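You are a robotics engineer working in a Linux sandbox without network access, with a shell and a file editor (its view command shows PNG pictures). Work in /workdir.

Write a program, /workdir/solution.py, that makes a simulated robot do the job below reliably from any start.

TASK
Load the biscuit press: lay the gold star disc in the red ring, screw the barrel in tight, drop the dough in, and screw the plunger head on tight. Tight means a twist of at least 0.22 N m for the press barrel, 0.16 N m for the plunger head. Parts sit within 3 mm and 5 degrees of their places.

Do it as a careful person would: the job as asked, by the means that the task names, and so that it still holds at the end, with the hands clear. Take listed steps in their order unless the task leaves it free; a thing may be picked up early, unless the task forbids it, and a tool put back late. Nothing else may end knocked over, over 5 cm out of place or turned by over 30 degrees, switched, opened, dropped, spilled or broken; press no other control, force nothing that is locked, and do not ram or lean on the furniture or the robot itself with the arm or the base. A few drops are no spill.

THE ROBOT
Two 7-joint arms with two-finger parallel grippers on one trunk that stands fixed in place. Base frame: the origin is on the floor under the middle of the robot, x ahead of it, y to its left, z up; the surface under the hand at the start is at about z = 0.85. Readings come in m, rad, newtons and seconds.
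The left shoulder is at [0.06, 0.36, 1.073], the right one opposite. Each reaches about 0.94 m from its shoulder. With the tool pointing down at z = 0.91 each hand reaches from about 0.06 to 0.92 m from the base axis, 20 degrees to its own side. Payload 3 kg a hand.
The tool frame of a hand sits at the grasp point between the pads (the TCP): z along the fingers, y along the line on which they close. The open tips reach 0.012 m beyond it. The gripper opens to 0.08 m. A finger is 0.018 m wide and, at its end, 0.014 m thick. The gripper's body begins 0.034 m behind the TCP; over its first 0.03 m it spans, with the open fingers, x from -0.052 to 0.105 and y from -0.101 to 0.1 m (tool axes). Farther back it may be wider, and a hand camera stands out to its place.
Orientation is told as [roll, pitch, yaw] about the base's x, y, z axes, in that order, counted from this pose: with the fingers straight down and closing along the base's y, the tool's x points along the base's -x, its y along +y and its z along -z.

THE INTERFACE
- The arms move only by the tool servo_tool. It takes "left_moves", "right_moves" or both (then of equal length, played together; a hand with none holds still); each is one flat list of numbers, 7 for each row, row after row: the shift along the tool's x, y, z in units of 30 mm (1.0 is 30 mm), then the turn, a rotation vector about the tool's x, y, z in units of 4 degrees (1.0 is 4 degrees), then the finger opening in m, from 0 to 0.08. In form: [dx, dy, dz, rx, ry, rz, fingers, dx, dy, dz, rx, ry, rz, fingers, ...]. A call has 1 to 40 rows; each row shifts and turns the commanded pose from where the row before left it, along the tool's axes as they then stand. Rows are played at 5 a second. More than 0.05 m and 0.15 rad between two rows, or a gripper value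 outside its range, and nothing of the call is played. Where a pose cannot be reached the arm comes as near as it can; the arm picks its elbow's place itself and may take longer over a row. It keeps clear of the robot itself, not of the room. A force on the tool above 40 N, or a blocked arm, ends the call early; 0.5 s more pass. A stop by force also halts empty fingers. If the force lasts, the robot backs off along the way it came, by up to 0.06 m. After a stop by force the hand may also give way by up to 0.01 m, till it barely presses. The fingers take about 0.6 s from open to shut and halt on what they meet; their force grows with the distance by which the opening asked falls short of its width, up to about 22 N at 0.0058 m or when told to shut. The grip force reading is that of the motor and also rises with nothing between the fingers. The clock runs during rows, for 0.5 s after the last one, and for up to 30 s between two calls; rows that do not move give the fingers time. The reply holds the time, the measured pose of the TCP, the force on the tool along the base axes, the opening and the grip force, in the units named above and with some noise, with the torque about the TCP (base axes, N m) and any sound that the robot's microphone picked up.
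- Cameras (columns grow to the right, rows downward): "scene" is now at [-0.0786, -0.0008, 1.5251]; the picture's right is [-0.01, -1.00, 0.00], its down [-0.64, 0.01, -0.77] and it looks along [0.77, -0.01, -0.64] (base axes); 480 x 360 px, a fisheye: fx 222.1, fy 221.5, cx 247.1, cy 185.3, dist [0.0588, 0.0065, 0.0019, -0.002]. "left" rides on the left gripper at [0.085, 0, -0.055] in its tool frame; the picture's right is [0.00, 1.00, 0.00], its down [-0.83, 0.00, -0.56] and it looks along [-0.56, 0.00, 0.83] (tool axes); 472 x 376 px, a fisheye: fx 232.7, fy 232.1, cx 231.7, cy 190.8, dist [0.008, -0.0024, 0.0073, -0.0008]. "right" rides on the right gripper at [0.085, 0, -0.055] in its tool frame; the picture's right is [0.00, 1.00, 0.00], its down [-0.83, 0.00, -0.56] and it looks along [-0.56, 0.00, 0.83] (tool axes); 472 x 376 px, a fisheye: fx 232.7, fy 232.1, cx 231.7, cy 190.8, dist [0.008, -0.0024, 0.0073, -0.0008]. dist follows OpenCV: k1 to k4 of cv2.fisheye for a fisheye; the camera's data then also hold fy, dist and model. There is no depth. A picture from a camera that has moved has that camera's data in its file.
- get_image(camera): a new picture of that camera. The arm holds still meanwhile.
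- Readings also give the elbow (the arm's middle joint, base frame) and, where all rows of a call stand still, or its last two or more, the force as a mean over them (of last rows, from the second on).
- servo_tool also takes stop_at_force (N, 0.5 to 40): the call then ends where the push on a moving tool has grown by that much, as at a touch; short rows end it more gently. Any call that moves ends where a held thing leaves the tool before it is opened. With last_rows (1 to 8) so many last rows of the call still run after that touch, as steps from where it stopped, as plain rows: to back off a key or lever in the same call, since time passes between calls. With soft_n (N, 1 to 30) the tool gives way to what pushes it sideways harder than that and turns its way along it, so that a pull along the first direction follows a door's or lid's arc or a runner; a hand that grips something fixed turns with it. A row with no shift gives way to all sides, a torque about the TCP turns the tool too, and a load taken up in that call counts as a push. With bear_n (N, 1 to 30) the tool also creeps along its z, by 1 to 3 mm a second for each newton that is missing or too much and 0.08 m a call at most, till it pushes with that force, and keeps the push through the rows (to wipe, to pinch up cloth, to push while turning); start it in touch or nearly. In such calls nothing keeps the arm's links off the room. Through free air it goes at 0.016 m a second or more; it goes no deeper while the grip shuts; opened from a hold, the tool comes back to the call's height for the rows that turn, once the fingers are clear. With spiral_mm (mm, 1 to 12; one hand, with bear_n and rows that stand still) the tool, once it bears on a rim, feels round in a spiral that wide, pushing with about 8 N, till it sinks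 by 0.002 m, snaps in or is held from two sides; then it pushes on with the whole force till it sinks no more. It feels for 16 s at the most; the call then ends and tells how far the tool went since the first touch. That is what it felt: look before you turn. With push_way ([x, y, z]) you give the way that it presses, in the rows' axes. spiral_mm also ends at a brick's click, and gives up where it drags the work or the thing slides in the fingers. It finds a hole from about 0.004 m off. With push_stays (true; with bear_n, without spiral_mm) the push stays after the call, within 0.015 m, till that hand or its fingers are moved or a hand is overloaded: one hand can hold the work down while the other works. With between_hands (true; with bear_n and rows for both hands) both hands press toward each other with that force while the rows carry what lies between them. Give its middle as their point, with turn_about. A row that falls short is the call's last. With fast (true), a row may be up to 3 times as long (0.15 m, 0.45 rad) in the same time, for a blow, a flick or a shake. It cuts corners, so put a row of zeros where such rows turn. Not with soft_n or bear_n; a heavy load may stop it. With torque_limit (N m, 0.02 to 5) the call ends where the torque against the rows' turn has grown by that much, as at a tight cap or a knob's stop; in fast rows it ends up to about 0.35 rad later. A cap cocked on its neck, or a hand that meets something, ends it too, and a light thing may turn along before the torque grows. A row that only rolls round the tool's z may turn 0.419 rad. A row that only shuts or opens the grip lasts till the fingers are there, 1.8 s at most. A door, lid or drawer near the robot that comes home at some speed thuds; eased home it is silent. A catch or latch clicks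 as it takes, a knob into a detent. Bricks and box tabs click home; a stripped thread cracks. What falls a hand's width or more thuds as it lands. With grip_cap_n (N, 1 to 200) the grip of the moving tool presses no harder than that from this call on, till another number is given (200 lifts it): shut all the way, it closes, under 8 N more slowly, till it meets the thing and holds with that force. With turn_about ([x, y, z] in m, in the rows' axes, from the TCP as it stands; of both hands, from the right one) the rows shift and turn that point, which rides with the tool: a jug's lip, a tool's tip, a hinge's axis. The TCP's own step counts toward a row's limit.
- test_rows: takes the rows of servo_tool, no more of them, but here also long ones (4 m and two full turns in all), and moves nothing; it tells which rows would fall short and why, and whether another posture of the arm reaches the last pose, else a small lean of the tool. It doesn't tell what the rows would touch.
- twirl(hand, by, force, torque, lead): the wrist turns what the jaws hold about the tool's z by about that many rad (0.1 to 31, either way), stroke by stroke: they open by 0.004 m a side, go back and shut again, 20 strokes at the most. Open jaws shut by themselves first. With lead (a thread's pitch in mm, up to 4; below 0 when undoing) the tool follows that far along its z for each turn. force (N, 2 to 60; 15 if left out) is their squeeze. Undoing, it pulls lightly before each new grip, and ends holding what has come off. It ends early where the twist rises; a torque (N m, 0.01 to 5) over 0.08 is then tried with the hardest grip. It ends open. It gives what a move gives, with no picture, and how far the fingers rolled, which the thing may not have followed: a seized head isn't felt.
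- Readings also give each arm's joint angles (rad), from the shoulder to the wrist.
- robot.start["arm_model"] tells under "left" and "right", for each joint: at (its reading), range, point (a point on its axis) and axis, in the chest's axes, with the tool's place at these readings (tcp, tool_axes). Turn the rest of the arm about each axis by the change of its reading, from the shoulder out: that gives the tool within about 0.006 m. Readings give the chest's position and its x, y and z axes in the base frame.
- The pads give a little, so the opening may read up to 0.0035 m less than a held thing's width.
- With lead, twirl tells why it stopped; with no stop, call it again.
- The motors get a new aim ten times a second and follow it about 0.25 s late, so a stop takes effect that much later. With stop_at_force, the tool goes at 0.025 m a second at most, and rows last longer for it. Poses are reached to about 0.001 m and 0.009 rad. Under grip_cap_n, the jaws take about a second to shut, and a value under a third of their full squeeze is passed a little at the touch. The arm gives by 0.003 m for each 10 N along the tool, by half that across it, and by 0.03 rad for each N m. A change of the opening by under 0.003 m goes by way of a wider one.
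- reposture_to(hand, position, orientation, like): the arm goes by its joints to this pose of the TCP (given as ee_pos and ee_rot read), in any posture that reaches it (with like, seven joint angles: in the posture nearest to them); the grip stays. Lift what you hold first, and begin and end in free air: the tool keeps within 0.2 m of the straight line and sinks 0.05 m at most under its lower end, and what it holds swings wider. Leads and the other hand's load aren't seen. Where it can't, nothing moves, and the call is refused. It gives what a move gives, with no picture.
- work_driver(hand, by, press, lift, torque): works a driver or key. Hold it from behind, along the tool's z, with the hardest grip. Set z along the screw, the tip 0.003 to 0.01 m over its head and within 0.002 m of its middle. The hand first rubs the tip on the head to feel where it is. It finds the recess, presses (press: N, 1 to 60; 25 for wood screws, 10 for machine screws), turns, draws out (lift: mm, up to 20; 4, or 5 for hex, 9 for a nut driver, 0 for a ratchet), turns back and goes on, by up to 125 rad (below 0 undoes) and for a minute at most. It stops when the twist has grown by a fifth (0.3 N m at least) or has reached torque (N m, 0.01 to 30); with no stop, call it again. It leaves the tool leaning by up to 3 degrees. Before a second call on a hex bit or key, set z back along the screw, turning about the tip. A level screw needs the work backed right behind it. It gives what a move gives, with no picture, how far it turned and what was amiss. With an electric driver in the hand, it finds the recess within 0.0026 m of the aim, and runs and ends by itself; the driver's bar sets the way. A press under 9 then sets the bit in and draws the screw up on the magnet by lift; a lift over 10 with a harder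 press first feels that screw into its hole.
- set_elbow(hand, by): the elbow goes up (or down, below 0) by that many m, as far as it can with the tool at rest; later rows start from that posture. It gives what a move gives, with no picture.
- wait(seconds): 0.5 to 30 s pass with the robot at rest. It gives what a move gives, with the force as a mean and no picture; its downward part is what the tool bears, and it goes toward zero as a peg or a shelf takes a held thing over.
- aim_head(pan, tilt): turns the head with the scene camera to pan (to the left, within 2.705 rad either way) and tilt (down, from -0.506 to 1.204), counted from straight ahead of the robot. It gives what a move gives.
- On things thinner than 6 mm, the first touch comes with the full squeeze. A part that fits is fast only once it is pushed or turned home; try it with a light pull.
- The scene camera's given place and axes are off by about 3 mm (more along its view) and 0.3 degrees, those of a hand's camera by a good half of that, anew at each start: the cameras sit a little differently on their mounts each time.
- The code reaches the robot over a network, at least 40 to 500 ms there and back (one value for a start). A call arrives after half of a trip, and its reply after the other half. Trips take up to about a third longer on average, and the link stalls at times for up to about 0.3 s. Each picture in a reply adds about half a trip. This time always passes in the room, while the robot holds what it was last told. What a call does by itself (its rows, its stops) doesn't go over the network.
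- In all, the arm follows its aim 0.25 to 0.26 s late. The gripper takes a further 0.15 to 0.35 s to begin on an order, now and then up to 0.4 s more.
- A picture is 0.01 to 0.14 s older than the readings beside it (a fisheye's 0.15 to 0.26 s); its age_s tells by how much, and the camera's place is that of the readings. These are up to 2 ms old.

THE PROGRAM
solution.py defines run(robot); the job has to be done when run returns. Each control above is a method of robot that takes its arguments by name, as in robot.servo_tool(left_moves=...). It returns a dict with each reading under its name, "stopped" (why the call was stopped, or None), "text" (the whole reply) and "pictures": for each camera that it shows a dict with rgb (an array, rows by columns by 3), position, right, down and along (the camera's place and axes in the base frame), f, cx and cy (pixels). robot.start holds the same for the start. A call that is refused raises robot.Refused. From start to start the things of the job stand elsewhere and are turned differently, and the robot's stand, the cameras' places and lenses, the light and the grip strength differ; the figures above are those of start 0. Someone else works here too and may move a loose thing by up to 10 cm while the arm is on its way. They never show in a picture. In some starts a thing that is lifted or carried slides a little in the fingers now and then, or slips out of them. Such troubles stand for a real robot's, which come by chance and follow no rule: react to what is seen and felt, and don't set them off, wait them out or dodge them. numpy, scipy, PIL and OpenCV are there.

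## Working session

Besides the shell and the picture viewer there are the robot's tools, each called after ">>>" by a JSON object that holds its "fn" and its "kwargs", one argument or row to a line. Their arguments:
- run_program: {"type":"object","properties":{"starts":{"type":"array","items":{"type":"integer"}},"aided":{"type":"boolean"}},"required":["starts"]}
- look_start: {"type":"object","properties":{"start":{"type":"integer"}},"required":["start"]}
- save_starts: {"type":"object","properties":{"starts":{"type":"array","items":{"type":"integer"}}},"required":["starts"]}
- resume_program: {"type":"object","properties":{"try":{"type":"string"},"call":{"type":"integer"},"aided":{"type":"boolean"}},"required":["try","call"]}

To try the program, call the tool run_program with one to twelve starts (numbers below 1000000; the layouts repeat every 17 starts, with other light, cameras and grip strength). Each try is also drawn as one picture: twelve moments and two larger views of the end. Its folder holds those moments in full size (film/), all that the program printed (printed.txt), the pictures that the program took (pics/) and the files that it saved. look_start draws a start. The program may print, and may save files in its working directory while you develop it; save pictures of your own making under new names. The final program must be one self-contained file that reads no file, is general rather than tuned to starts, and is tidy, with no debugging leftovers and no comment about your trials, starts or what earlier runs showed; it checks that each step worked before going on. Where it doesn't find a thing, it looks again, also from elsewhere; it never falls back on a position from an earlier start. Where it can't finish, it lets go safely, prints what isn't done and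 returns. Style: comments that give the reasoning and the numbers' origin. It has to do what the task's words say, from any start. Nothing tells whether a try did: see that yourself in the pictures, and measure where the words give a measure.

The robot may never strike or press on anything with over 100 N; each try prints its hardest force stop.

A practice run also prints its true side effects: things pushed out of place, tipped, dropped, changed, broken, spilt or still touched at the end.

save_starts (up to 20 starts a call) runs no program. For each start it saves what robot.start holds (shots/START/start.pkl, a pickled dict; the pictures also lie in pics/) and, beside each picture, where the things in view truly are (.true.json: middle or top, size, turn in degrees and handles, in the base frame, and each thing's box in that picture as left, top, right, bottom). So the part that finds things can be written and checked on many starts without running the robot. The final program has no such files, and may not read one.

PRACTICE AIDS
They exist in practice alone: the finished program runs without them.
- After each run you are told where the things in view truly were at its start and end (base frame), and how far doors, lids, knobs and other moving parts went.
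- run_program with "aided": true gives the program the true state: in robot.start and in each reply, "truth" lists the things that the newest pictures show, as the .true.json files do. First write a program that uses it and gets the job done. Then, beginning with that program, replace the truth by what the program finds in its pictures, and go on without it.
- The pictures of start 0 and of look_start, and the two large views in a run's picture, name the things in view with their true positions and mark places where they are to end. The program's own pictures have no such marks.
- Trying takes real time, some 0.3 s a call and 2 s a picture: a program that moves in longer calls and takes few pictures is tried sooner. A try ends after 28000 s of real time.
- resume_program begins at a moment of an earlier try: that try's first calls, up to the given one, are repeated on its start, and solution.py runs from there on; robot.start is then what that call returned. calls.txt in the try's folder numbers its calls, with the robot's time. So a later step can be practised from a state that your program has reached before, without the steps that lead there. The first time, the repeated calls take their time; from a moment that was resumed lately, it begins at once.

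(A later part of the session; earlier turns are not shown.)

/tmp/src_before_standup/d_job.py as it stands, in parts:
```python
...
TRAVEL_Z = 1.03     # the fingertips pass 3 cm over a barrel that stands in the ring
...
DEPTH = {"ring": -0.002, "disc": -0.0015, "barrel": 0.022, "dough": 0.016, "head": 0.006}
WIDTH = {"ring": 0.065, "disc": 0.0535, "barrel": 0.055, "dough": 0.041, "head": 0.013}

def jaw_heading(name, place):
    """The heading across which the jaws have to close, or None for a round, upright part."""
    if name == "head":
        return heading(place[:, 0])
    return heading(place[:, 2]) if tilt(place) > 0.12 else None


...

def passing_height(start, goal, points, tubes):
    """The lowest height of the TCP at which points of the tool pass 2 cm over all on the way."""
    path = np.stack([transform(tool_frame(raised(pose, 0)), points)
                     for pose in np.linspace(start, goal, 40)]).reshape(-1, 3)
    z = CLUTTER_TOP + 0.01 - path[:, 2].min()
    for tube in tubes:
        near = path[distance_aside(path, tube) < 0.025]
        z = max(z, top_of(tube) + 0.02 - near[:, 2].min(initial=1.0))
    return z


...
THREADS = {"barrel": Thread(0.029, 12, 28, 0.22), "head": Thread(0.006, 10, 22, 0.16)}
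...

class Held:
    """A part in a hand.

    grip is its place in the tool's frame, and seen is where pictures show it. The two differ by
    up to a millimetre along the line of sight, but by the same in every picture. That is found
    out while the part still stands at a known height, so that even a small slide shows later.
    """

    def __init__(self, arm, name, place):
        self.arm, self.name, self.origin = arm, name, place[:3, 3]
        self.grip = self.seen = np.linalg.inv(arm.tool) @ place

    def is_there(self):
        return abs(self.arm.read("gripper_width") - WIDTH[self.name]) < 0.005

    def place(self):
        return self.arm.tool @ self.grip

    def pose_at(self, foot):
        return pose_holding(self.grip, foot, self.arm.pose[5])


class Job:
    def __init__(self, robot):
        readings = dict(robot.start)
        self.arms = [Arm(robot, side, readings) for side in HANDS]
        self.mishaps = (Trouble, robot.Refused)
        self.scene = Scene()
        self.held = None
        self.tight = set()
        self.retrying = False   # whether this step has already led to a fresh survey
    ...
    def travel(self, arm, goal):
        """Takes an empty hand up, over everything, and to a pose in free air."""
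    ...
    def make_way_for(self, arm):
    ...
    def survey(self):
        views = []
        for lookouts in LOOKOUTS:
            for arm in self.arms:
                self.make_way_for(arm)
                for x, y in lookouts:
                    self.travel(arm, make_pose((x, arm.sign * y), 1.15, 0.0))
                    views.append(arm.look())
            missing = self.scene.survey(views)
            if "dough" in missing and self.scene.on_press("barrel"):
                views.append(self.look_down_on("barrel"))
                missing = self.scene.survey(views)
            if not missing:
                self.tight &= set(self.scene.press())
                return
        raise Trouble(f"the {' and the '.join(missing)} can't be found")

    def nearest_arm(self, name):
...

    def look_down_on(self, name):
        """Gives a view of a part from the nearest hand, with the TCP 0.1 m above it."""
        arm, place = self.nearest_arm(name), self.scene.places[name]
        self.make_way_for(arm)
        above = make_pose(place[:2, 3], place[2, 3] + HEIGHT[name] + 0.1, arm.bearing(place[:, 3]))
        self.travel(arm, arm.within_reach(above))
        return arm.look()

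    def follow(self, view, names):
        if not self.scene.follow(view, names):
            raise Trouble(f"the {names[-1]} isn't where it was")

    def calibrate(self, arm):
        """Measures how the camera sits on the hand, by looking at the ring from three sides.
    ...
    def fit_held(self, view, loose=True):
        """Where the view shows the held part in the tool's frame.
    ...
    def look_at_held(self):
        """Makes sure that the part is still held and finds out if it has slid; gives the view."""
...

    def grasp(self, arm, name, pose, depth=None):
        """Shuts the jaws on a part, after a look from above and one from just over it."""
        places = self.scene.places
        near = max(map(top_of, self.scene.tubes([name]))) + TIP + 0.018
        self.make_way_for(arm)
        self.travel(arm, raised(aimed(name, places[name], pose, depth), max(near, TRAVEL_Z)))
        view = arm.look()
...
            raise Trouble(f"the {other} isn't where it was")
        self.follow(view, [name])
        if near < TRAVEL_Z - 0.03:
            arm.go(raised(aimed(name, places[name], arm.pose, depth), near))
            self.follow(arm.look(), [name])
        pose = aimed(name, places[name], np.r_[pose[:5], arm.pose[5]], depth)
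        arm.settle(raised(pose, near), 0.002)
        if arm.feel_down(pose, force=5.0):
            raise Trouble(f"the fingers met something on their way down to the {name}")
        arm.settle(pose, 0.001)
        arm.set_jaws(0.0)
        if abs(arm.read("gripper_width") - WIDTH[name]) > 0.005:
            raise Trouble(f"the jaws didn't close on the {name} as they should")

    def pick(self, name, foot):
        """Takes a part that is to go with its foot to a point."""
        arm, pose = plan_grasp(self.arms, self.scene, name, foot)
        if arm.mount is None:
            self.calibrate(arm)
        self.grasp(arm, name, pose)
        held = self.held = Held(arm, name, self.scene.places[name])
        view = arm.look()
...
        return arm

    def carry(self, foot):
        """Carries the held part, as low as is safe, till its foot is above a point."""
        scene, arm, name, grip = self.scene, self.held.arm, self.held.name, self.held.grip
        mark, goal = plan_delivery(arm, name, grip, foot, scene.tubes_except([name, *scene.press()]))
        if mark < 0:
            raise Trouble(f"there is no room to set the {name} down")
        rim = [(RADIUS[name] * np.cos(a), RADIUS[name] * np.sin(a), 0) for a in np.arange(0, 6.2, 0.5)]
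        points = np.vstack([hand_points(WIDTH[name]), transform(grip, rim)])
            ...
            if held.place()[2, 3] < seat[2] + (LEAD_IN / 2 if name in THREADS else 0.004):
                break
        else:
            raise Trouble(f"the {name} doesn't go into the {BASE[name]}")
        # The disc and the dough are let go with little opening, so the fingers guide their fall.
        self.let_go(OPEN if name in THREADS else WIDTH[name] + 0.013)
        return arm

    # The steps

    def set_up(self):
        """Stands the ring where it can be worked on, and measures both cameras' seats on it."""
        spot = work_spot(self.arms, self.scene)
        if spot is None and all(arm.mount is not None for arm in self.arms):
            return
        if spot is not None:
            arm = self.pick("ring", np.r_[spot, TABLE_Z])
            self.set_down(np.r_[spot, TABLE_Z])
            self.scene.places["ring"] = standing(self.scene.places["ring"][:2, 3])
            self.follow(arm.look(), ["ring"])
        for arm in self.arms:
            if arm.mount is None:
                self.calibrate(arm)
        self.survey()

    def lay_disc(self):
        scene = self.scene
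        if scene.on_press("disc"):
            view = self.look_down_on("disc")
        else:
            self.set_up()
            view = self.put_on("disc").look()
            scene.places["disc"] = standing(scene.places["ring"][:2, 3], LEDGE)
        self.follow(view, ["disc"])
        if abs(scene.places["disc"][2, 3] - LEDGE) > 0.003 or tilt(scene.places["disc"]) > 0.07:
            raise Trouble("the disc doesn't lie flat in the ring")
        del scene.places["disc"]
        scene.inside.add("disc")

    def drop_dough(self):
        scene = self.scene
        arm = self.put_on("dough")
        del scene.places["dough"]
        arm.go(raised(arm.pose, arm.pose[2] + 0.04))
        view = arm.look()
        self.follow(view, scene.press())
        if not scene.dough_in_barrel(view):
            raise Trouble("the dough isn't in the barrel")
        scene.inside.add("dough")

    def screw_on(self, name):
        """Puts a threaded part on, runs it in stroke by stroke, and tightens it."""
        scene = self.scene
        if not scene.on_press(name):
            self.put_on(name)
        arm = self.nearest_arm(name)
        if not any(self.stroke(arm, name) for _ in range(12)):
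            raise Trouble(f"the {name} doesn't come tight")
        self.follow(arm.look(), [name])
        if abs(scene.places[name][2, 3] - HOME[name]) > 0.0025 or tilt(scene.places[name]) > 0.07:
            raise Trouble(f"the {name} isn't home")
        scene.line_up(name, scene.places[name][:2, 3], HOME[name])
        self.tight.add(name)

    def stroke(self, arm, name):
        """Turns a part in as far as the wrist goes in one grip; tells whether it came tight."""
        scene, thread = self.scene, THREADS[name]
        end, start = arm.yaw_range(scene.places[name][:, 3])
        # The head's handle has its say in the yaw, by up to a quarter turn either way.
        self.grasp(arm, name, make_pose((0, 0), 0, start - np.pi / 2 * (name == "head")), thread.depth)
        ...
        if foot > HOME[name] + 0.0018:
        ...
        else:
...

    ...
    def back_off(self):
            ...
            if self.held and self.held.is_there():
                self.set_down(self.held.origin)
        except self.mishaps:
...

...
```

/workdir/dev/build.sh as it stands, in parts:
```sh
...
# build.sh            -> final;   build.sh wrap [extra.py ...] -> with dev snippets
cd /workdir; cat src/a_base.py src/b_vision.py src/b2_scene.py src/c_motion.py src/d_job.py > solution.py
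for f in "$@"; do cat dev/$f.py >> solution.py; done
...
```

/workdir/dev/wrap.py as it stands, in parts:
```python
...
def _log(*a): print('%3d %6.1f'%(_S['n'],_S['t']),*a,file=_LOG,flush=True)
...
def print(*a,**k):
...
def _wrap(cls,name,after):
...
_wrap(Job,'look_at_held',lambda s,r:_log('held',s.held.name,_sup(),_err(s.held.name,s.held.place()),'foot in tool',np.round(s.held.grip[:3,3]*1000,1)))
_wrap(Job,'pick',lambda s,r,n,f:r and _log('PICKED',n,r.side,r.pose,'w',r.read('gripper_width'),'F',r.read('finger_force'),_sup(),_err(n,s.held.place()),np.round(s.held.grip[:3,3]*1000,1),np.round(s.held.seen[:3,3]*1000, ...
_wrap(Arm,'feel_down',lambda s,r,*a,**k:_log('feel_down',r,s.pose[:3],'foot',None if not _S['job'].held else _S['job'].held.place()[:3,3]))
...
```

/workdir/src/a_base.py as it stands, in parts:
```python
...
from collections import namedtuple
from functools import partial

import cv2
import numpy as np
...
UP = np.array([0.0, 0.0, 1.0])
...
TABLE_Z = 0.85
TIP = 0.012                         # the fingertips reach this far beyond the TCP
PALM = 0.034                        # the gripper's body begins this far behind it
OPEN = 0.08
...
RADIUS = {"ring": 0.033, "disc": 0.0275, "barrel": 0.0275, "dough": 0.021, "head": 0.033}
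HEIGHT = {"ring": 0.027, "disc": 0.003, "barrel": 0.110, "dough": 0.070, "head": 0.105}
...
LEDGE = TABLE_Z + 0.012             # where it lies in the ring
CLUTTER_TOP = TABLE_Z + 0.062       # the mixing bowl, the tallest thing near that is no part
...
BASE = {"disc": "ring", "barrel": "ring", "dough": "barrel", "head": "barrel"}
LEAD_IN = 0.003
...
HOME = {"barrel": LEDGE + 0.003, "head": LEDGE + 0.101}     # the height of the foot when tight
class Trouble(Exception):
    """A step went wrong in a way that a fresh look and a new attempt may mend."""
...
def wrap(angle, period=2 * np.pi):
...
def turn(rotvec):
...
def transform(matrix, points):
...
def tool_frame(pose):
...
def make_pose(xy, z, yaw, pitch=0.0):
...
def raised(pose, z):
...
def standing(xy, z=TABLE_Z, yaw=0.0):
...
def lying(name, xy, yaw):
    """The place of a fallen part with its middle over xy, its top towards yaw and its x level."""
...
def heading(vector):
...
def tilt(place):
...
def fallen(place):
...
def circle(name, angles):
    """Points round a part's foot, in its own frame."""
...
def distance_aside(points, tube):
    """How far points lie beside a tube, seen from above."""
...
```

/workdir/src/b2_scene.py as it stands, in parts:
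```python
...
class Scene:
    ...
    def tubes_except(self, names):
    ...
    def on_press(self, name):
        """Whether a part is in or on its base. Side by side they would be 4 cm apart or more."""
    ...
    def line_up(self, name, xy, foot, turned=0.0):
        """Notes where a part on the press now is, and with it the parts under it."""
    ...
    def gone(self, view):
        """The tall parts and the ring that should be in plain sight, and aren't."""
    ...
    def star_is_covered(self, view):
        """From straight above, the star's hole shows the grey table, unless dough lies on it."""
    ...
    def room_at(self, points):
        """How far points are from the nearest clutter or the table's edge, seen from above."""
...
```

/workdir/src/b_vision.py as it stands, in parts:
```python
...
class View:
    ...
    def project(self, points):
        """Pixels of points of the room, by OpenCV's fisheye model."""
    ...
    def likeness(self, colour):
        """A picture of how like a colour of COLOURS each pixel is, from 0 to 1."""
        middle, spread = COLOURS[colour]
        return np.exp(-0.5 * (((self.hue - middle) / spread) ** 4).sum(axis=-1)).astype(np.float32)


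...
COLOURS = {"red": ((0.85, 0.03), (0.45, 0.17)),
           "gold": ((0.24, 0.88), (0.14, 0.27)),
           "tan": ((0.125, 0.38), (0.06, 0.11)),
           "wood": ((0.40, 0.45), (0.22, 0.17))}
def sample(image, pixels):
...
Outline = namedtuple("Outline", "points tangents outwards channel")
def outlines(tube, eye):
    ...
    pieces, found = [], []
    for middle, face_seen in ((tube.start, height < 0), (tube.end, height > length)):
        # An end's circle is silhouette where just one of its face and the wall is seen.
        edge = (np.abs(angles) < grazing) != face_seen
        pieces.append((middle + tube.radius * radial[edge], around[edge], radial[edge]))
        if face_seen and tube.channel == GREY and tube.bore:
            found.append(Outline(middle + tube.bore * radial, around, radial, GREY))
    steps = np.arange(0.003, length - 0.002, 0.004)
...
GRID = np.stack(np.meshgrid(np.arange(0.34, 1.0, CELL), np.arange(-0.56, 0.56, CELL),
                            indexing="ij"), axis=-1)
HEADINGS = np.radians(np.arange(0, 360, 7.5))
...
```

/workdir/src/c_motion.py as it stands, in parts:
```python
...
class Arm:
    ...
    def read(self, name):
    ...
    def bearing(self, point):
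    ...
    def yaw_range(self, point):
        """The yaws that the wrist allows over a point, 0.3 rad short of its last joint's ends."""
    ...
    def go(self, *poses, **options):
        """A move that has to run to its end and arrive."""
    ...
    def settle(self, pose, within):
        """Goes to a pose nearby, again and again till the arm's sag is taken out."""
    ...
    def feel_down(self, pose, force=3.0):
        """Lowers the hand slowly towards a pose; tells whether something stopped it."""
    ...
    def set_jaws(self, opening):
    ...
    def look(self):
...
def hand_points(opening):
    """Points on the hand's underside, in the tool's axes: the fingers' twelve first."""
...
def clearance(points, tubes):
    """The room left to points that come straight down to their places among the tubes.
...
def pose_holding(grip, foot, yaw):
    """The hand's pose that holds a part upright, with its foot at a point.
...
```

```bash
cd /workdir; python - <<'E'
def edit(p):
    global s,path
    if path: open(path,'w').write(s)
    path=p
    if p: s=open(p).read()
path=None
def rep(a,b,cnt=1):
    global s
    assert s.count(a)==cnt,(a,s.count(a)); s=s.replace(a,b)
def cut(a,b,new):
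    global s
    i=s.index(a); j=s.index(b,i) if b else len(s); s=s[:i]+new+s[j:]
edit('src/b_vision.py')
rep("middle, spread = COLOURS[colour]","hue, spread = COLOURS[colour]"); rep("(self.hue - middle)","(self.hue - hue)")
rep("for middle, face_seen in","for centre, face_seen in"); rep("(middle + tube.radius * radial[edge]","(centre + tube.radius * radial[edge]"); rep("Outline(middle + tube.bore","Outline(centre + tube.bore")
edit('src/d_job.py')
cut("\n\ndef jaw_heading","def passing_height",'''
ROD_DEPTH, ROD_WIDTH = 0.034, 0.007     # a fallen head is taken by its rod, clear of the handle


def aimed(name, place, pose, depth=None):
    """The pose, turned and moved onto the part, with the palm off its rim and the tips off the table."""
    pose = pose.copy()
    if name == "head" and not fallen(place):
        pose[5] += wrap(heading(place[:, 0]) - pose[5], np.pi)      # across the handle
    elif tilt(place) > 0.12:
        pose[5] += wrap(heading(place[:, 2]) - pose[5], np.pi)      # across the part's axis
    if depth is None:
        lean = np.arccos(np.clip(-tool_frame(pose)[:, 2] @ place[:, 2], -1, 1))
        depth = min(DEPTH[name], (PALM - 0.006 - RADIUS[name] * np.sin(lean)) / np.cos(lean))
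    pose[:3] = transform(place, (0, 0, HEIGHT[name] - depth))
    tips = transform(tool_frame(pose), hand_points(OPEN)[:12])
    pose[2] += max(0.0, TABLE_Z + 0.0005 - tips[:, 2].min())
    return pose


def mark(arm, scene, pose, tubes, high=TRAVEL_Z):
    """How safe it is to come down to a pose from the height high.

    The mark is the room round the open hand in m, of which 2 cm are plenty; it falls below 0 where
    the hand doesn't fit or the arm doesn't reach. Hanging low over clutter costs a little.
    """
    low, top = arm.yaw_range(pose)
    if not low <= pose[5] <= top:
        return -1.0
    points = transform(tool_frame(pose), hand_points(OPEN))
    slack = min(arm.slack(pose), arm.slack(raised(pose, max(high, pose[2]))))
    over_clutter = np.maximum(CLUTTER_TOP - points[:, 2], 0) @ (scene.room_at(points) < 0.005)
    return (min(clearance(points, tubes), 0.02, 0.01 + 2 * slack)
            - 0.006 * over_clutter - 0.0005 * abs(pose[5] - arm.bearing(pose)))


def best(options):
    """Of tuples that begin with a mark, the one with the highest."""
    return max(options, key=lambda option: option[0])


def yaws_at(arm, point):
    return np.arange(*arm.yaw_range(point), np.radians(10))


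def plan_delivery(arm, scene, name, grip, foot):
    """The mark and the pose with which a held part is best set down with its foot at a point."""
    tubes = scene.tubes_except([name, *scene.press()])
    poses = [pose_holding(grip, foot, yaw) for yaw in yaws_at(arm, foot)]
    return best((mark(arm, scene, pose, tubes, pose[2] + 0.025), pose) for pose in poses)


def plan_grasp(arms, scene, name, foot):
    """The hand and the grasp that serve best both to take a part and to deliver it.

    The hand leans only where that gains it room or reach. It may roll round the head's handle.
    A disc on the table is too thin for the corner of a leaning finger.
    """
    place, others, options = scene.places[name], scene.tubes_except([name]), []
    leans = [(0, 0), (0, 0.25), (0, -0.25), (0, 0.5)] + [(0.3, 0), (-0.3, 0)] * (name == "head")
    if name == "disc" and place[2, 3] < TABLE_Z + 0.004:
        leans = leans[:1]
    for arm, lean in product(arms, leans):
        poses = [aimed(name, place, np.r_[0, 0, 0, lean, yaw]) for yaw in yaws_at(arm, place[:, 3])]
        high = max(TRAVEL_Z, poses[0][2] + foot[2] - place[2, 3] + 0.025)
        taking, pose = best((mark(arm, scene, pose, others, high), pose) for pose in poses)
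        giving, _ = plan_delivery(arm, scene, name, np.linalg.inv(tool_frame(pose)) @ place, foot)
        if min(taking, giving) >= 0:
            preference = 0.02 * arm.slack(pose) - 0.016 * np.hypot(*lean)
            options.append((min(taking, giving) + preference, arm, pose))
    if not options:
        raise Trouble(f"no hand can get at the {name} and deliver it")
    return best(options)[1:]


def side_grasp(arm, name, place, depth, pitch, backwards=False):
    """A grasp of a fallen part, with the camera towards its foot or, backwards, towards its top."""
    low = arm.yaw_range(place[:, 3])[0]
    yaw = low + (heading(place[:, 2]) + np.pi * backwards - low) % (2 * np.pi)
    return aimed(name, place, np.r_[0, 0, 0, 0, -pitch if backwards else pitch, yaw], depth)


def stand_up_poses(arm, name, place):
    """The depth and the two poses that stand a fallen part up where it lies.

    The hand takes it leaning 45 degrees over its top, and sets it down leaning as far the other
    way; more would bring the wrist or the camera onto the table. That leaves the head 17 degrees
    short of upright, from where it tips onto its cap.
    """
    depth = {"barrel": 0.012, "dough": 0.016, "head": ROD_DEPTH}[name]
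    taking = side_grasp(arm, name, place, depth, np.pi / 4)
    short = tilt(place) - np.pi / 2
    z = TABLE_Z + (HEIGHT[name] - depth) * np.cos(short) + RADIUS[name] * abs(np.sin(short))
    return depth, taking, make_pose(taking, z, taking[5], -np.pi / 4)


def plan_stand_up(arms, scene, name):
    """The hand that is to stand a fallen part up, and the place where the part has to lie for it."""
    now, others, options = scene.places[name], scene.tubes_except([name]), []
    spots = GRID[::20, ::20][scene.free[::20, ::20] > 0.06]
    for arm in arms:
        ways = product(spots, arm.sign * np.array([0, -np.pi / 2]))
        for place in [now] + [lying(name, xy, arm.bearing(xy) + way) for xy, way in ways]:
            _, taking, giving = stand_up_poses(arm, name, place)
            ends = np.array([place[:3, 3], taking[:3]])
            room = min(distance_aside(ends, tube).min() for tube in others) - 0.05
            effort = 0.003 * (place is not now) + 0.01 * np.linalg.norm((place - now)[:3, 3])
            options.append((min(room, mark(arm, scene, taking, others), mark(arm, scene, giving, others))
                            - effort, arm, place))
    return best(options)[1:]


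def plan_shift(arms, scene, name, goal):
    """The hand, the depth and the two poses that lay a fallen part in another place."""
    now, others, options = scene.places[name], scene.tubes_except([name]), []
    depths = [ROD_DEPTH] if name == "head" else HEIGHT[name] * np.array([0.5, 0.35, 0.65, 0.2, 0.8])
    for arm, depth, backwards in product(arms, depths, (False, True)):
        poses = [side_grasp(arm, name, place, depth, tilt(place) - np.pi / 2, backwards)
                 for place in (now, goal)]
        options.append((min(mark(arm, scene, pose, others) for pose in poses), arm, depth, *poses))
    if best(options)[0] < -0.005:
        raise Trouble(f"no hand can get at the fallen {name}")
    return best(options)[1:]


''')
cut("class Held:","class Job:",'''class Held:
    """A part in a hand.

    grip is its place in the tool's frame, and seen is where pictures show it. The two differ by
    up to a millimetre along the line of sight, but by the same in every picture. That is found
    out while the part still stands at a known height, so that even a small slide shows later.
    """

    def __init__(self, arm, name, place):
        self.arm, self.name = arm, name
        self.taken_at, self.width = arm.pose, arm.read("gripper_width")
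        self.grip = self.seen = np.linalg.inv(arm.tool) @ place

    def is_there(self):
        return abs(self.arm.read("gripper_width") - self.width) < 0.004

    def place(self):
        return self.arm.tool @ self.grip

    def pose_at(self, foot):
        return pose_holding(self.grip, foot, self.arm.pose[5])


''')
cut('''            if "dough" in missing''','''            if not missing:''','''            if "dough" in missing and self.scene.on_press("barrel") and self.dough_is_in():
                missing.remove("dough")
''')
cut("    def look_down_on(","    def follow(self, view, names):",'''    def dough_is_in(self, arm=None):
        """Looks straight down the barrel. The camera rides 0.085 m to the side of the TCP."""
        arm, xy = arm or self.nearest_arm("barrel"), self.scene.places["barrel"][:2, 3]
        yaw = arm.bearing(xy) - arm.sign * 2.0
        self.make_way_for(arm)
        self.travel(arm, make_pose(xy + 0.085 * np.array([np.cos(yaw), np.sin(yaw)]), TRAVEL_Z, yaw))
        view = arm.look()
        self.follow(view, self.scene.press())
        if self.scene.star_is_covered(view):
            self.scene.inside.add("dough")
        return "dough" in self.scene.inside

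''')
cut("    def grasp(self","    # The steps",'''    def grasp(self, arm, name, pose, depth=None):
        """Shuts the jaws on a part, after a look from above and one from just over it."""
        places = self.scene.places
        near = max(map(top_of, self.scene.tubes([name]))) + TIP + 0.018
        self.make_way_for(arm)
        self.travel(arm, raised(aimed(name, places[name], pose, depth), max(near, TRAVEL_Z)))
        view = arm.look()
        for other in [] if self.retrying else self.scene.gone(view):
            raise Trouble(f"the {other} isn't where it was")
        self.follow(view, [name])
        if near < TRAVEL_Z - 0.03:
            arm.go(raised(aimed(name, places[name], arm.pose, depth), near))
            self.follow(arm.look(), [name])
        pose = aimed(name, places[name], np.r_[pose[:5], arm.pose[5]], depth)
        arm.settle(raised(pose, near), 0.002)
        if not arm.feel_down(pose, force=5.0):
            arm.settle(pose, 0.001)
        if arm.pose[2] > pose[2] + 0.004:
            raise Trouble(f"the fingers met something on their way down to the {name}")
        arm.set_jaws(0.0)
        width = ROD_WIDTH if name == "head" and fallen(places[name]) else WIDTH[name]
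        if abs(arm.read("gripper_width") - width) > 0.005:
            raise Trouble(f"the jaws didn't close on the {name} as they should")

    def take(self, arm, name, pose, depth=None):
        if arm.mount is None:
            self.calibrate(arm)
        self.grasp(arm, name, pose, depth)
        self.held = Held(arm, name, self.scene.places[name])

    def pick(self, name, foot):
        """Takes a part that is to go with its foot to a point; gives the pose that puts it there."""
        arm, pose = plan_grasp(self.arms, self.scene, name, foot)
        self.take(arm, name, pose)
        held, view = self.held, arm.look()
        held.grip, held.seen = self.fit_held(view, loose=False), self.fit_held(view)
        room, goal = plan_delivery(arm, self.scene, name, held.grip, foot)
        if room < -0.005:
            raise Trouble(f"there is no room to set the {name} down")
        return goal

    def carry(self, goal):
        """Carries the held part, as low as is safe, till the hand is above a pose."""
        held, start = self.held, self.held.arm.pose
        rim = circle(held.name, HEADINGS[::4])
        points = np.vstack([hand_points(held.width), transform(held.grip, rim)])
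        z = max(passing_height(start, goal, points, self.scene.tubes_except([held.name])), goal[2] + 0.02)
        held.arm.go(raised(start, max(z, start[2])), raised(goal, z), step=0.025, swing=0.1)

    def let_go(self, opening=OPEN):
        """Opens the jaws and lifts the hand off what it held."""
        arm = self.held.arm
        self.scene.places[self.held.name] = self.held.place()
        self.held = None
        arm.set_jaws(opening)
        arm.go(raised(arm.pose, arm.pose[2] + 0.05))
        arm.jaws = OPEN

    def set_down(self, goal):
        """Sets the held part down on whatever it meets near a pose of the hand."""
        arm = self.held.arm
        self.carry(goal)
        arm.go(raised(goal, goal[2] + 0.015), step=0.025)
        arm.feel_down(raised(goal, goal[2] - 0.015))
        self.let_go()

    def stand_up(self, name):
        """Stands a fallen part on its foot. Where there is no room for that, it is moved first."""
        scene = self.scene
        arm, place = plan_stand_up(self.arms, scene, name)
        if place is not scene.places[name]:
            carrier, depth, taking, giving = plan_shift(self.arms, scene, name, place)
            self.take(carrier, name, taking, depth)
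            self.set_down(giving)
        depth, taking, giving = stand_up_poses(arm, name, scene.places[name])
        self.take(arm, name, taking, depth)
        self.set_down(giving)
        self.survey()
        if fallen(scene.places[name]):
            raise Trouble(f"the {name} hasn't stayed on its foot")

    def seat(self, name):
        """Where a part's foot is when the hand lets go of it on the press.

        A thread rests on its first turn. The disc and the dough have to drop the last bit: they
        go down till the fingertips meet the rim.
        """
        rim = transform(self.scene.places[BASE[name]], (0, 0, HEIGHT[BASE[name]]))
        if name in THREADS:
            return rim - LEAD_IN * UP
        if self.held is None:
            return rim + (TIP + DEPTH[name] - HEIGHT[name]) * UP
        tips = transform(np.linalg.inv(self.held.grip), hand_points(WIDTH[name])[:12])
        return rim - tips[:, 2].min() * UP

    def put_on(self, name):
        """Fetches a part and puts it in or on the press; gives the hand that did so."""
        if fallen(self.scene.places[name]):
            self.stand_up(name)
        press = [part for part in self.scene.press() if part != name]
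        self.carry(self.pick(name, self.seat(name)))
        held, arm = self.held, self.held.arm
        hover = (0.005 + LEAD_IN * (name in THREADS)) * UP
        self.follow(self.look_at_held(), press)
        arm.go(held.pose_at(self.seat(name) + hover), step=0.015)
        self.follow(self.look_at_held(), press)
        seat = self.seat(name)
        arm.settle(held.pose_at(seat + hover), 0.0005)
        arm.feel_down(held.pose_at(seat - 0.008 * UP))
        if held.place()[2, 3] > seat[2] + 0.01:
            raise Trouble(f"the {name} doesn't go into the {BASE[name]}")
        # The disc and the dough are let go with little opening, so the fingers guide their fall.
        self.let_go(OPEN if name in THREADS else WIDTH[name] + 0.013)
        return arm

''')
rep('''            arm = self.pick("ring", np.r_[spot, TABLE_Z])
            self.set_down(np.r_[spot, TABLE_Z])
''','''            goal = self.pick("ring", np.r_[spot, TABLE_Z])
            arm = self.held.arm
            self.set_down(goal)
''')
cut("    def lay_disc(self):","    def stroke(",'''    def lay_disc(self):
        scene = self.scene
        if not scene.on_press("disc"):
            self.set_up()
            view = self.put_on("disc").look()
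            scene.places["disc"] = standing(scene.places["ring"][:2, 3], LEDGE)
            self.follow(view, ["disc"])
        if abs(scene.places["disc"][2, 3] - LEDGE) > 0.003 or tilt(scene.places["disc"]) > 0.07:
            raise Trouble("the disc doesn't lie flat in the ring")
        del scene.places["disc"]
        scene.inside.add("disc")

    def drop_dough(self):
        arm = self.put_on("dough")
        del self.scene.places["dough"]
        if not self.dough_is_in(arm):
            raise Trouble("the dough isn't in the barrel")

    def screw_on(self, name):
        """Puts a threaded part on, runs it in stroke by stroke, and tightens it."""
        scene = self.scene
        if not scene.on_press(name):
            self.put_on(name)
        arm = self.nearest_arm(name)
        for count in range(1, 16):
            if self.stroke(arm, name):
                break
            # Three strokes sink a part by 4 mm or more, unless it sits on the rim.
            if count % 3 == 0 and scene.places[name][2, 3] > self.seat(name)[2] - 0.002:
                self.put_on(name)
        else:
            raise Trouble(f"the {name} doesn't come tight")
        self.follow(arm.look(), [name])
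        if abs(scene.places[name][2, 3] - HOME[name]) > 0.0025 or tilt(scene.places[name]) > 0.07:
            raise Trouble(f"the {name} isn't home")
        scene.line_up(name, scene.places[name][:2, 3], HOME[name])
        self.tight.add(name)

''')
rep("self.set_down(self.held.origin)","self.set_down(self.held.taken_at)")
edit('src/a_base.py')
rep("from functools import partial\n","from functools import partial\nfrom itertools import product\n")
edit('dev/wrap.py')
rep("_wrap(Job,'pick',lambda s,r,n,f:r and _log('PICKED',n,r.side,r.pose,'w',r.read('gripper_width'),'F',r.read('finger_force'),","_wrap(Job,'take',lambda s,r,a,n,*k:s.held and _log('TOOK',n,a.side,a.pose,'w',a.read('gripper_width'),'F',a.read('finger_force'),'q',a.read('joint angles')))\n_wrap(Scene,'star_is_covered',lambda s,r,v:_log('star covered',r,np.median(sample(v.hue,v.project(s.places['barrel'][None,None,:3,3]))[...,1])))\n_wrap(Scene,'best_guess',lambda s,r,v,n,g:_log('   guess',n,g.__name__,'%.2f'%r[0]))\n_wrap(Job,'pick',lambda s,r,n,f:r is not None and _log('PICKED',n,")
edit(None)
E
cat > dev/x_reach.py <<'E'

def run(robot):
    job=Job(robot); first=True
    for arm in job.arms[:1]:
      for d in (0.42,0.52,0.62):
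        xy=arm.shoulder[:2]+d*np.array([np.cos(-.4*arm.sign),np.sin(-.4*arm.sign)])
        for rel in np.arange(-3.3,1.9,0.425):
            yaw=arm.bearing(xy)+arm.sign*rel
            poses=[make_pose(xy,1.03,yaw,.785),make_pose(xy,.87,yaw,.785),make_pose(xy,.98,yaw,.785),make_pose(xy,1.0,yaw,-.785),make_pose(xy,.905,yaw,-.785)]
            path=[arm.pose]
            for g,n in zip(poses,(12,2,2,8,2)): path+=list(np.linspace(path[-1],g,n+1)[1:])
            fr=[tool_frame(p) for p in path]; rows=[]
            for a,b in zip(fr,fr[1:]):
                sh=np.linalg.inv(a)@b; rows+=[*sh[:3,3]/.03,*Rotation.from_matrix(sh[:3,:3]).as_rotvec()/np.radians(4),.08]
            r=robot.test_rows(**{arm.side+'_moves':[float(x) for x in rows]})
            if first: print(r.keys()); first=False
            print(d,'%.2f'%rel,np.round([arm.slack(p) for p in poses],2),r['text'][:260].replace('\n',' '))
E
dev/build.sh x_reach
```

```text
1433 solution.py
```

>>> {"fn": "run_program", "kwargs": {
  "starts": [0],
  "aided": true
}}

```text
start 0: the program ran to its end; ended at 5 s after 39 calls; force stops 0; side effects: none; picture: runs/024_start0/film.png
truly, at the start (base frame, m): press foot ring middle [0.621, 0.069, 0.863], turned -72.0 degrees; star disc middle [0.644, 0.274, 0.873], turned -89.0 degrees; chilled dough log middle [0.717, -0.154, 0.885], turned -179.0 degrees; press barrel middle [0.559, -0.193, 0.905], turned -160.0 degrees; plunger head middle [0.746, -0.034, 0.902], turned 75.0 degrees; ribbon disc middle [0.645, 0.202, 0.873], turned -89.0 degrees; disc stand middle [0.644, 0.274, 0.861], turned -89.0 degrees; flower disc middle [0.643, 0.346, 0.873], turned -89.0 degrees; dough dish middle [0.568, -0.035, 0.857], turned -90.0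 degrees
truly, at the end (base frame, m): press foot ring middle [0.621, 0.069, 0.863], turned -72.0 degrees; star disc middle [0.644, 0.274, 0.873], turned -89.0 degrees; chilled dough log middle [0.717, -0.154, 0.885], turned -179.0 degrees; press barrel middle [0.559, -0.193, 0.905], turned -160.0 degrees; plunger head middle [0.746, -0.034, 0.902], turned 75.0 degrees; ribbon disc middle [0.645, 0.202, 0.873], turned -89.0 degrees; disc stand middle [0.644, 0.274, 0.861], turned -89.0 degrees; flower disc middle [0.643, 0.346, 0.873], turned -89.0 degrees; dough dish middle [0.568, -0.035, 0.857], turned -90.0 degrees
dict_keys(['stopped', 'text', 'every row is in reach', 'truth', 'pictures'])
0.42 -3.30 [0.49 0.47 0.5  0.18 0.2 ] every row is in reach
0.42 -2.88 [0.49 0.47 0.49 0.19 0.2 ] every row is in reach
0.42 -2.45 [0.46 0.45 0.47 0.22 0.23] every row is in reach
0.42 -2.03 [0.4  0.41 0.41 0.27 0.28] every row is in reach
0.42 -1.60 [0.33 0.35 0.34 0.33 0.34] every row is in reach
0.42 -1.18 [0.27 0.29 0.28 0.4  0.41] every row is in reach
0.42 -0.75 [0.22 0.24 0.23 0.46 0.46] every row is in reach
0.42 -0.33 [0.18 0.21 0.2  0.49 0.48] every row is in reach
0.42 0.10 [0.17 0.2  0.19 0.5  0.48] every row is in reach
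0.42 0.52 [0.19 0.22 0.21 0.48 0.47] every row is in reach
0.42 0.95 [0.24 0.26 0.25 0.43 0.44] every row is in reach
0.42 1.37 [0.3  0.32 0.31 0.37 0.38] every row is in reach
0.42 1.80 [0.37 0.38 0.38 0.3  0.31] every row is in reach
0.52 -3.30 [0.39 0.38 0.4  0.09 0.1 ] every row is in reach
0.52 -2.88 [0.39 0.38 0.39 0.09 0.1 ] every row is in reach
0.52 -2.45 [0.36 0.36 0.37 0.12 0.13] every row is in reach
0.52 -2.03 [0.31 0.32 0.32 0.17 0.19] every row is in reach
0.52 -1.60 [0.24 0.26 0.25 0.24 0.25] every row is in reach
0.52 -1.18 [0.18 0.19 0.19 0.31 0.31] every row is in reach
0.52 -0.75 [0.12 0.14 0.13 0.36 0.36] every row is in reach
0.52 -0.33 [0.09 0.11 0.1  0.39 0.38] every row is in reach
0.52 0.10 [0.08 0.1  0.09 0.4  0.39] every row is in reach
0.52 0.52 [0.1  0.12 0.11 0.38 0.38] every row is in reach
0.52 0.95 [0.15 0.16 0.16 0.34 0.34] every row is in reach
0.52 1.37 [0.21 0.22 0.22 0.28 0.28] every row is in reach
0.52 1.80 [0.27 0.28 0.28 0.21 0.22] every row is in reach
0.62 -3.30 [ 0.29  0.28  0.3  -0.01  0.  ] every row is in reach
0.62 -2.88 [ 0.29  0.28  0.29 -0.01  0.01] every row is in reach
0.62 -2.45 [0.26 0.26 0.27 0.03 0.04] every row is in reach
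0.62 -2.03 [0.21 0.22 0.22 0.08 0.09] every row is in reach
0.62 -1.60 [0.15 0.16 0.16 0.15 0.15] every row is in reach
0.62 -1.18 [0.08 0.1  0.09 0.21 0.21] every row is in reach
0.62 -0.75 [0.03 0.04 0.04 0.26 0.26] every row is in reach
0.62 -0.33 [-0.01  0.01 -0.    0.29  0.29] every row is in reach
0.62 0.10 [-0.02  0.   -0.01  0.3   0.29] every row is in reach
0.62 0.52 [0.   0.02 0.01 0.28 0.28] every row is in reach
0.62 0.95 [0.05 0.07 0.06 0.24 0.24] every row is in reach
0.62 1.37 [0.11 0.13 0.12 0.18 0.19] every row is in reach
0.62 1.80 [0.18 0.19 0.19 0.11 0.12] every row is in reach
```

```bash
cd /workdir; ls; ls src dev; wc -l src/*; cat dev/build.sh; cat src/a_base.py
```

```text
dev
pics
runs
shots
solution.py
src
start0
dev:
aided_quick.py
aided_stats.py
build.sh
cam.py
data.py
e1.py
e2.py
e3.py
e4.py
e5.py
e6.py
geom.py
inject.py
kin.py
lib0.py
mk.sh
mont.py
mounts.pkl
scenes.pkl
t_detect.py
t_fit.py
t_lying.py
t_model.py
t_plan.py
t_tmp.py
vis.py
wrap.py
x_drop.py
x_reach.py
x_torque.py

src:
a_base.py
b2_scene.py
b_vision.py
c_motion.py
d_job.py
  146 src/a_base.py
  136 src/b2_scene.py
  417 src/b_vision.py
  147 src/c_motion.py
  570 src/d_job.py
 1416 total
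#!/bin/bash
# build.sh            -> final;   build.sh wrap [extra.py ...] -> with dev snippets
cd /workdir; cat src/a_base.py src/b_vision.py src/b2_scene.py src/c_motion.py src/d_job.py > solution.py
for f in "$@"; do cat dev/$f.py >> solution.py; done
python -m py_compile solution.py && rm -rf __pycache__ && wc -l solution.py
"""Load a biscuit press: disc into the ring, barrel in, dough in, plunger head on.

The hand cameras find the parts by fitting models of them, made of tubes, to the edges in the
pictures. One hand works at a time. The press stays on the table, whose friction takes up the
twist while the hand bears down on the part that it screws in.

A hand's pose is [x, y, z, roll, pitch, yaw], with the yaw counted on past half a turn, because
the wrist has ends. A part's place is a 4 x 4 frame at the middle of its foot, z up its axis.
"""
from collections import namedtuple
from functools import partial
from itertools import product

import cv2
import numpy as np
from scipy import ndimage
from scipy.spatial.transform import Rotation

UP = np.array([0.0, 0.0, 1.0])
DOWN = np.diag([-1.0, 1.0, -1.0])   # the tool's axes with the fingers straight down
HANDS = ("left", "right")
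TABLE_Z = 0.85
TIP = 0.012                         # the fingertips reach this far beyond the TCP
PALM = 0.034                        # the gripper's body begins this far behind it
OPEN = 0.08

# The parts' sizes in m, measured on the parts.
RADIUS = {"ring": 0.033, "disc": 0.0275, "barrel": 0.0275, "dough": 0.021, "head": 0.033}
HEIGHT = {"ring": 0.027, "disc": 0.003, "barrel": 0.110, "dough": 0.070, "head": 0.105}

# Their looks, as tubes that end a little short where an edge is rounded or chamfered. A tube's
# edges are sought in the picture channel that it names; one without a channel only hides things.
GREY, RED, YELLOW = range(3)
Tube = namedtuple("Tube", "start end radius bore channel")
SHAPES = {
    "ring": [Tube((0, 0, 0.001), (0, 0, 0.0275), 0.0327, 0.0295, RED)],
    "disc": [Tube((0, 0, 0.0005), (0, 0, 0.0033), 0.0271, 0, YELLOW)],
    "barrel": [Tube((0, 0, 0.0015), (0, 0, 0.110), 0.0276, 0.0251, GREY),
               Tube((0, 0, 0.050), (0, 0, 0.088), 0.029, 0, GREY)],           # fluted grip
    "dough": [Tube((0, 0, 0.003), (0, 0, 0.0675), 0.0208, 0, YELLOW)],
    "head": [Tube((0, 0, 0.0012), (0, 0, 0.018), 0.0325, 0, RED),             # cap
             Tube((0, 0, 0.020), (0, 0, 0.091), 0.004, 0, None),              # rod
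             Tube((-0.029, 0, 0.099), (0.029, 0, 0.099), 0.0065, 0, RED)],    # handle
}
# How a fallen part lies: its foot's height and its tilt. The head rests on its cap and handle.
LYING = {"barrel": (0.028, np.pi / 2), "dough": (0.021, np.pi / 2), "head": (0.0364, 1.873)}

POST_TOP = TABLE_Z + 0.022          # where the discs lie on their stand
DISC_SPACING = 0.072                # the star disc lies between the other two
LEDGE = TABLE_Z + 0.012             # where it lies in the ring
CLUTTER_TOP = TABLE_Z + 0.062       # the mixing bowl, the tallest thing near that is no part

# Both threads are right-handed. They meet with the upper part 3 mm inside the lower one, and are
# home after three turns.
BASE = {"disc": "ring", "barrel": "ring", "dough": "barrel", "head": "barrel"}
LEAD_IN = 0.003
PITCH = 0.003
HOME = {"barrel": LEDGE + 0.003, "head": LEDGE + 0.101}     # the height of the foot when tight


class Trouble(Exception):
    """A step went wrong in a way that a fresh look and a new attempt may mend."""


def unit(vectors):
    return vectors / (np.linalg.norm(vectors, axis=-1, keepdims=True) + 1e-12)


def wrap(angle, period=2 * np.pi):
    return (angle + period / 2) % period - period / 2


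def turn(rotvec):
    return Rotation.from_rotvec(rotvec).as_matrix()


def frame(origin, axes=np.eye(3)):
    matrix = np.eye(4)
    matrix[:3, :3], matrix[:3, 3] = axes, origin
    return matrix


def transform(matrix, points):
    return np.asarray(points) @ matrix[:3, :3].T + matrix[:3, 3]


def tool_frame(pose):
    return frame(pose[:3], Rotation.from_euler("xyz", pose[3:]).as_matrix() @ DOWN)


def make_pose(xy, z, yaw, pitch=0.0):
    return np.array([xy[0], xy[1], z, 0.0, pitch, yaw])


def raised(pose, z):
    return np.r_[pose[:2], z, pose[3:]]


def standing(xy, z=TABLE_Z, yaw=0.0):
    return frame([xy[0], xy[1], z], turn(yaw * UP))


def lying(name, xy, yaw):
    """The place of a fallen part with its middle over xy, its top towards yaw and its x level."""
    height, angle = LYING[name]
    axes = Rotation.from_euler("ZYZ", [yaw, angle, np.pi / 2]).as_matrix()
    return frame(np.r_[xy - axes[:2, 2] * HEIGHT[name] / 2, TABLE_Z + height], axes)


def heading(vector):
    return np.arctan2(vector[1], vector[0])


def tilt(place):
    return np.arccos(np.clip(place[2, 2], -1, 1))


def fallen(place):
    return tilt(place) > np.pi / 4


def middle(name, place):
    return transform(place, HEIGHT[name] / 2 * UP)


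def circle(name, angles):
    """Points round a part's foot, in its own frame."""
    return RADIUS[name] * np.column_stack([np.cos(angles), np.sin(angles), 0 * angles])


def tubes_at(shape, place):
    """The tubes of a shape in the base frame."""
    return [tube._replace(start=transform(place, tube.start), end=transform(place, tube.end))
            for tube in shape]


def top_of(tube):
    level = np.linalg.norm(unit(tube.end - tube.start)[:2])
    return max(tube.start[2], tube.end[2]) + tube.radius * level


def distance_aside(points, tube):
    """How far points lie beside a tube, seen from above."""
    axis, offsets = (tube.end - tube.start)[:2], points[..., :2] - tube.start[:2]
    along = np.clip(offsets @ axis / (axis @ axis + 1e-12), 0, 1)
    return np.linalg.norm(offsets - along[..., None] * axis, axis=-1) - tube.radius
```

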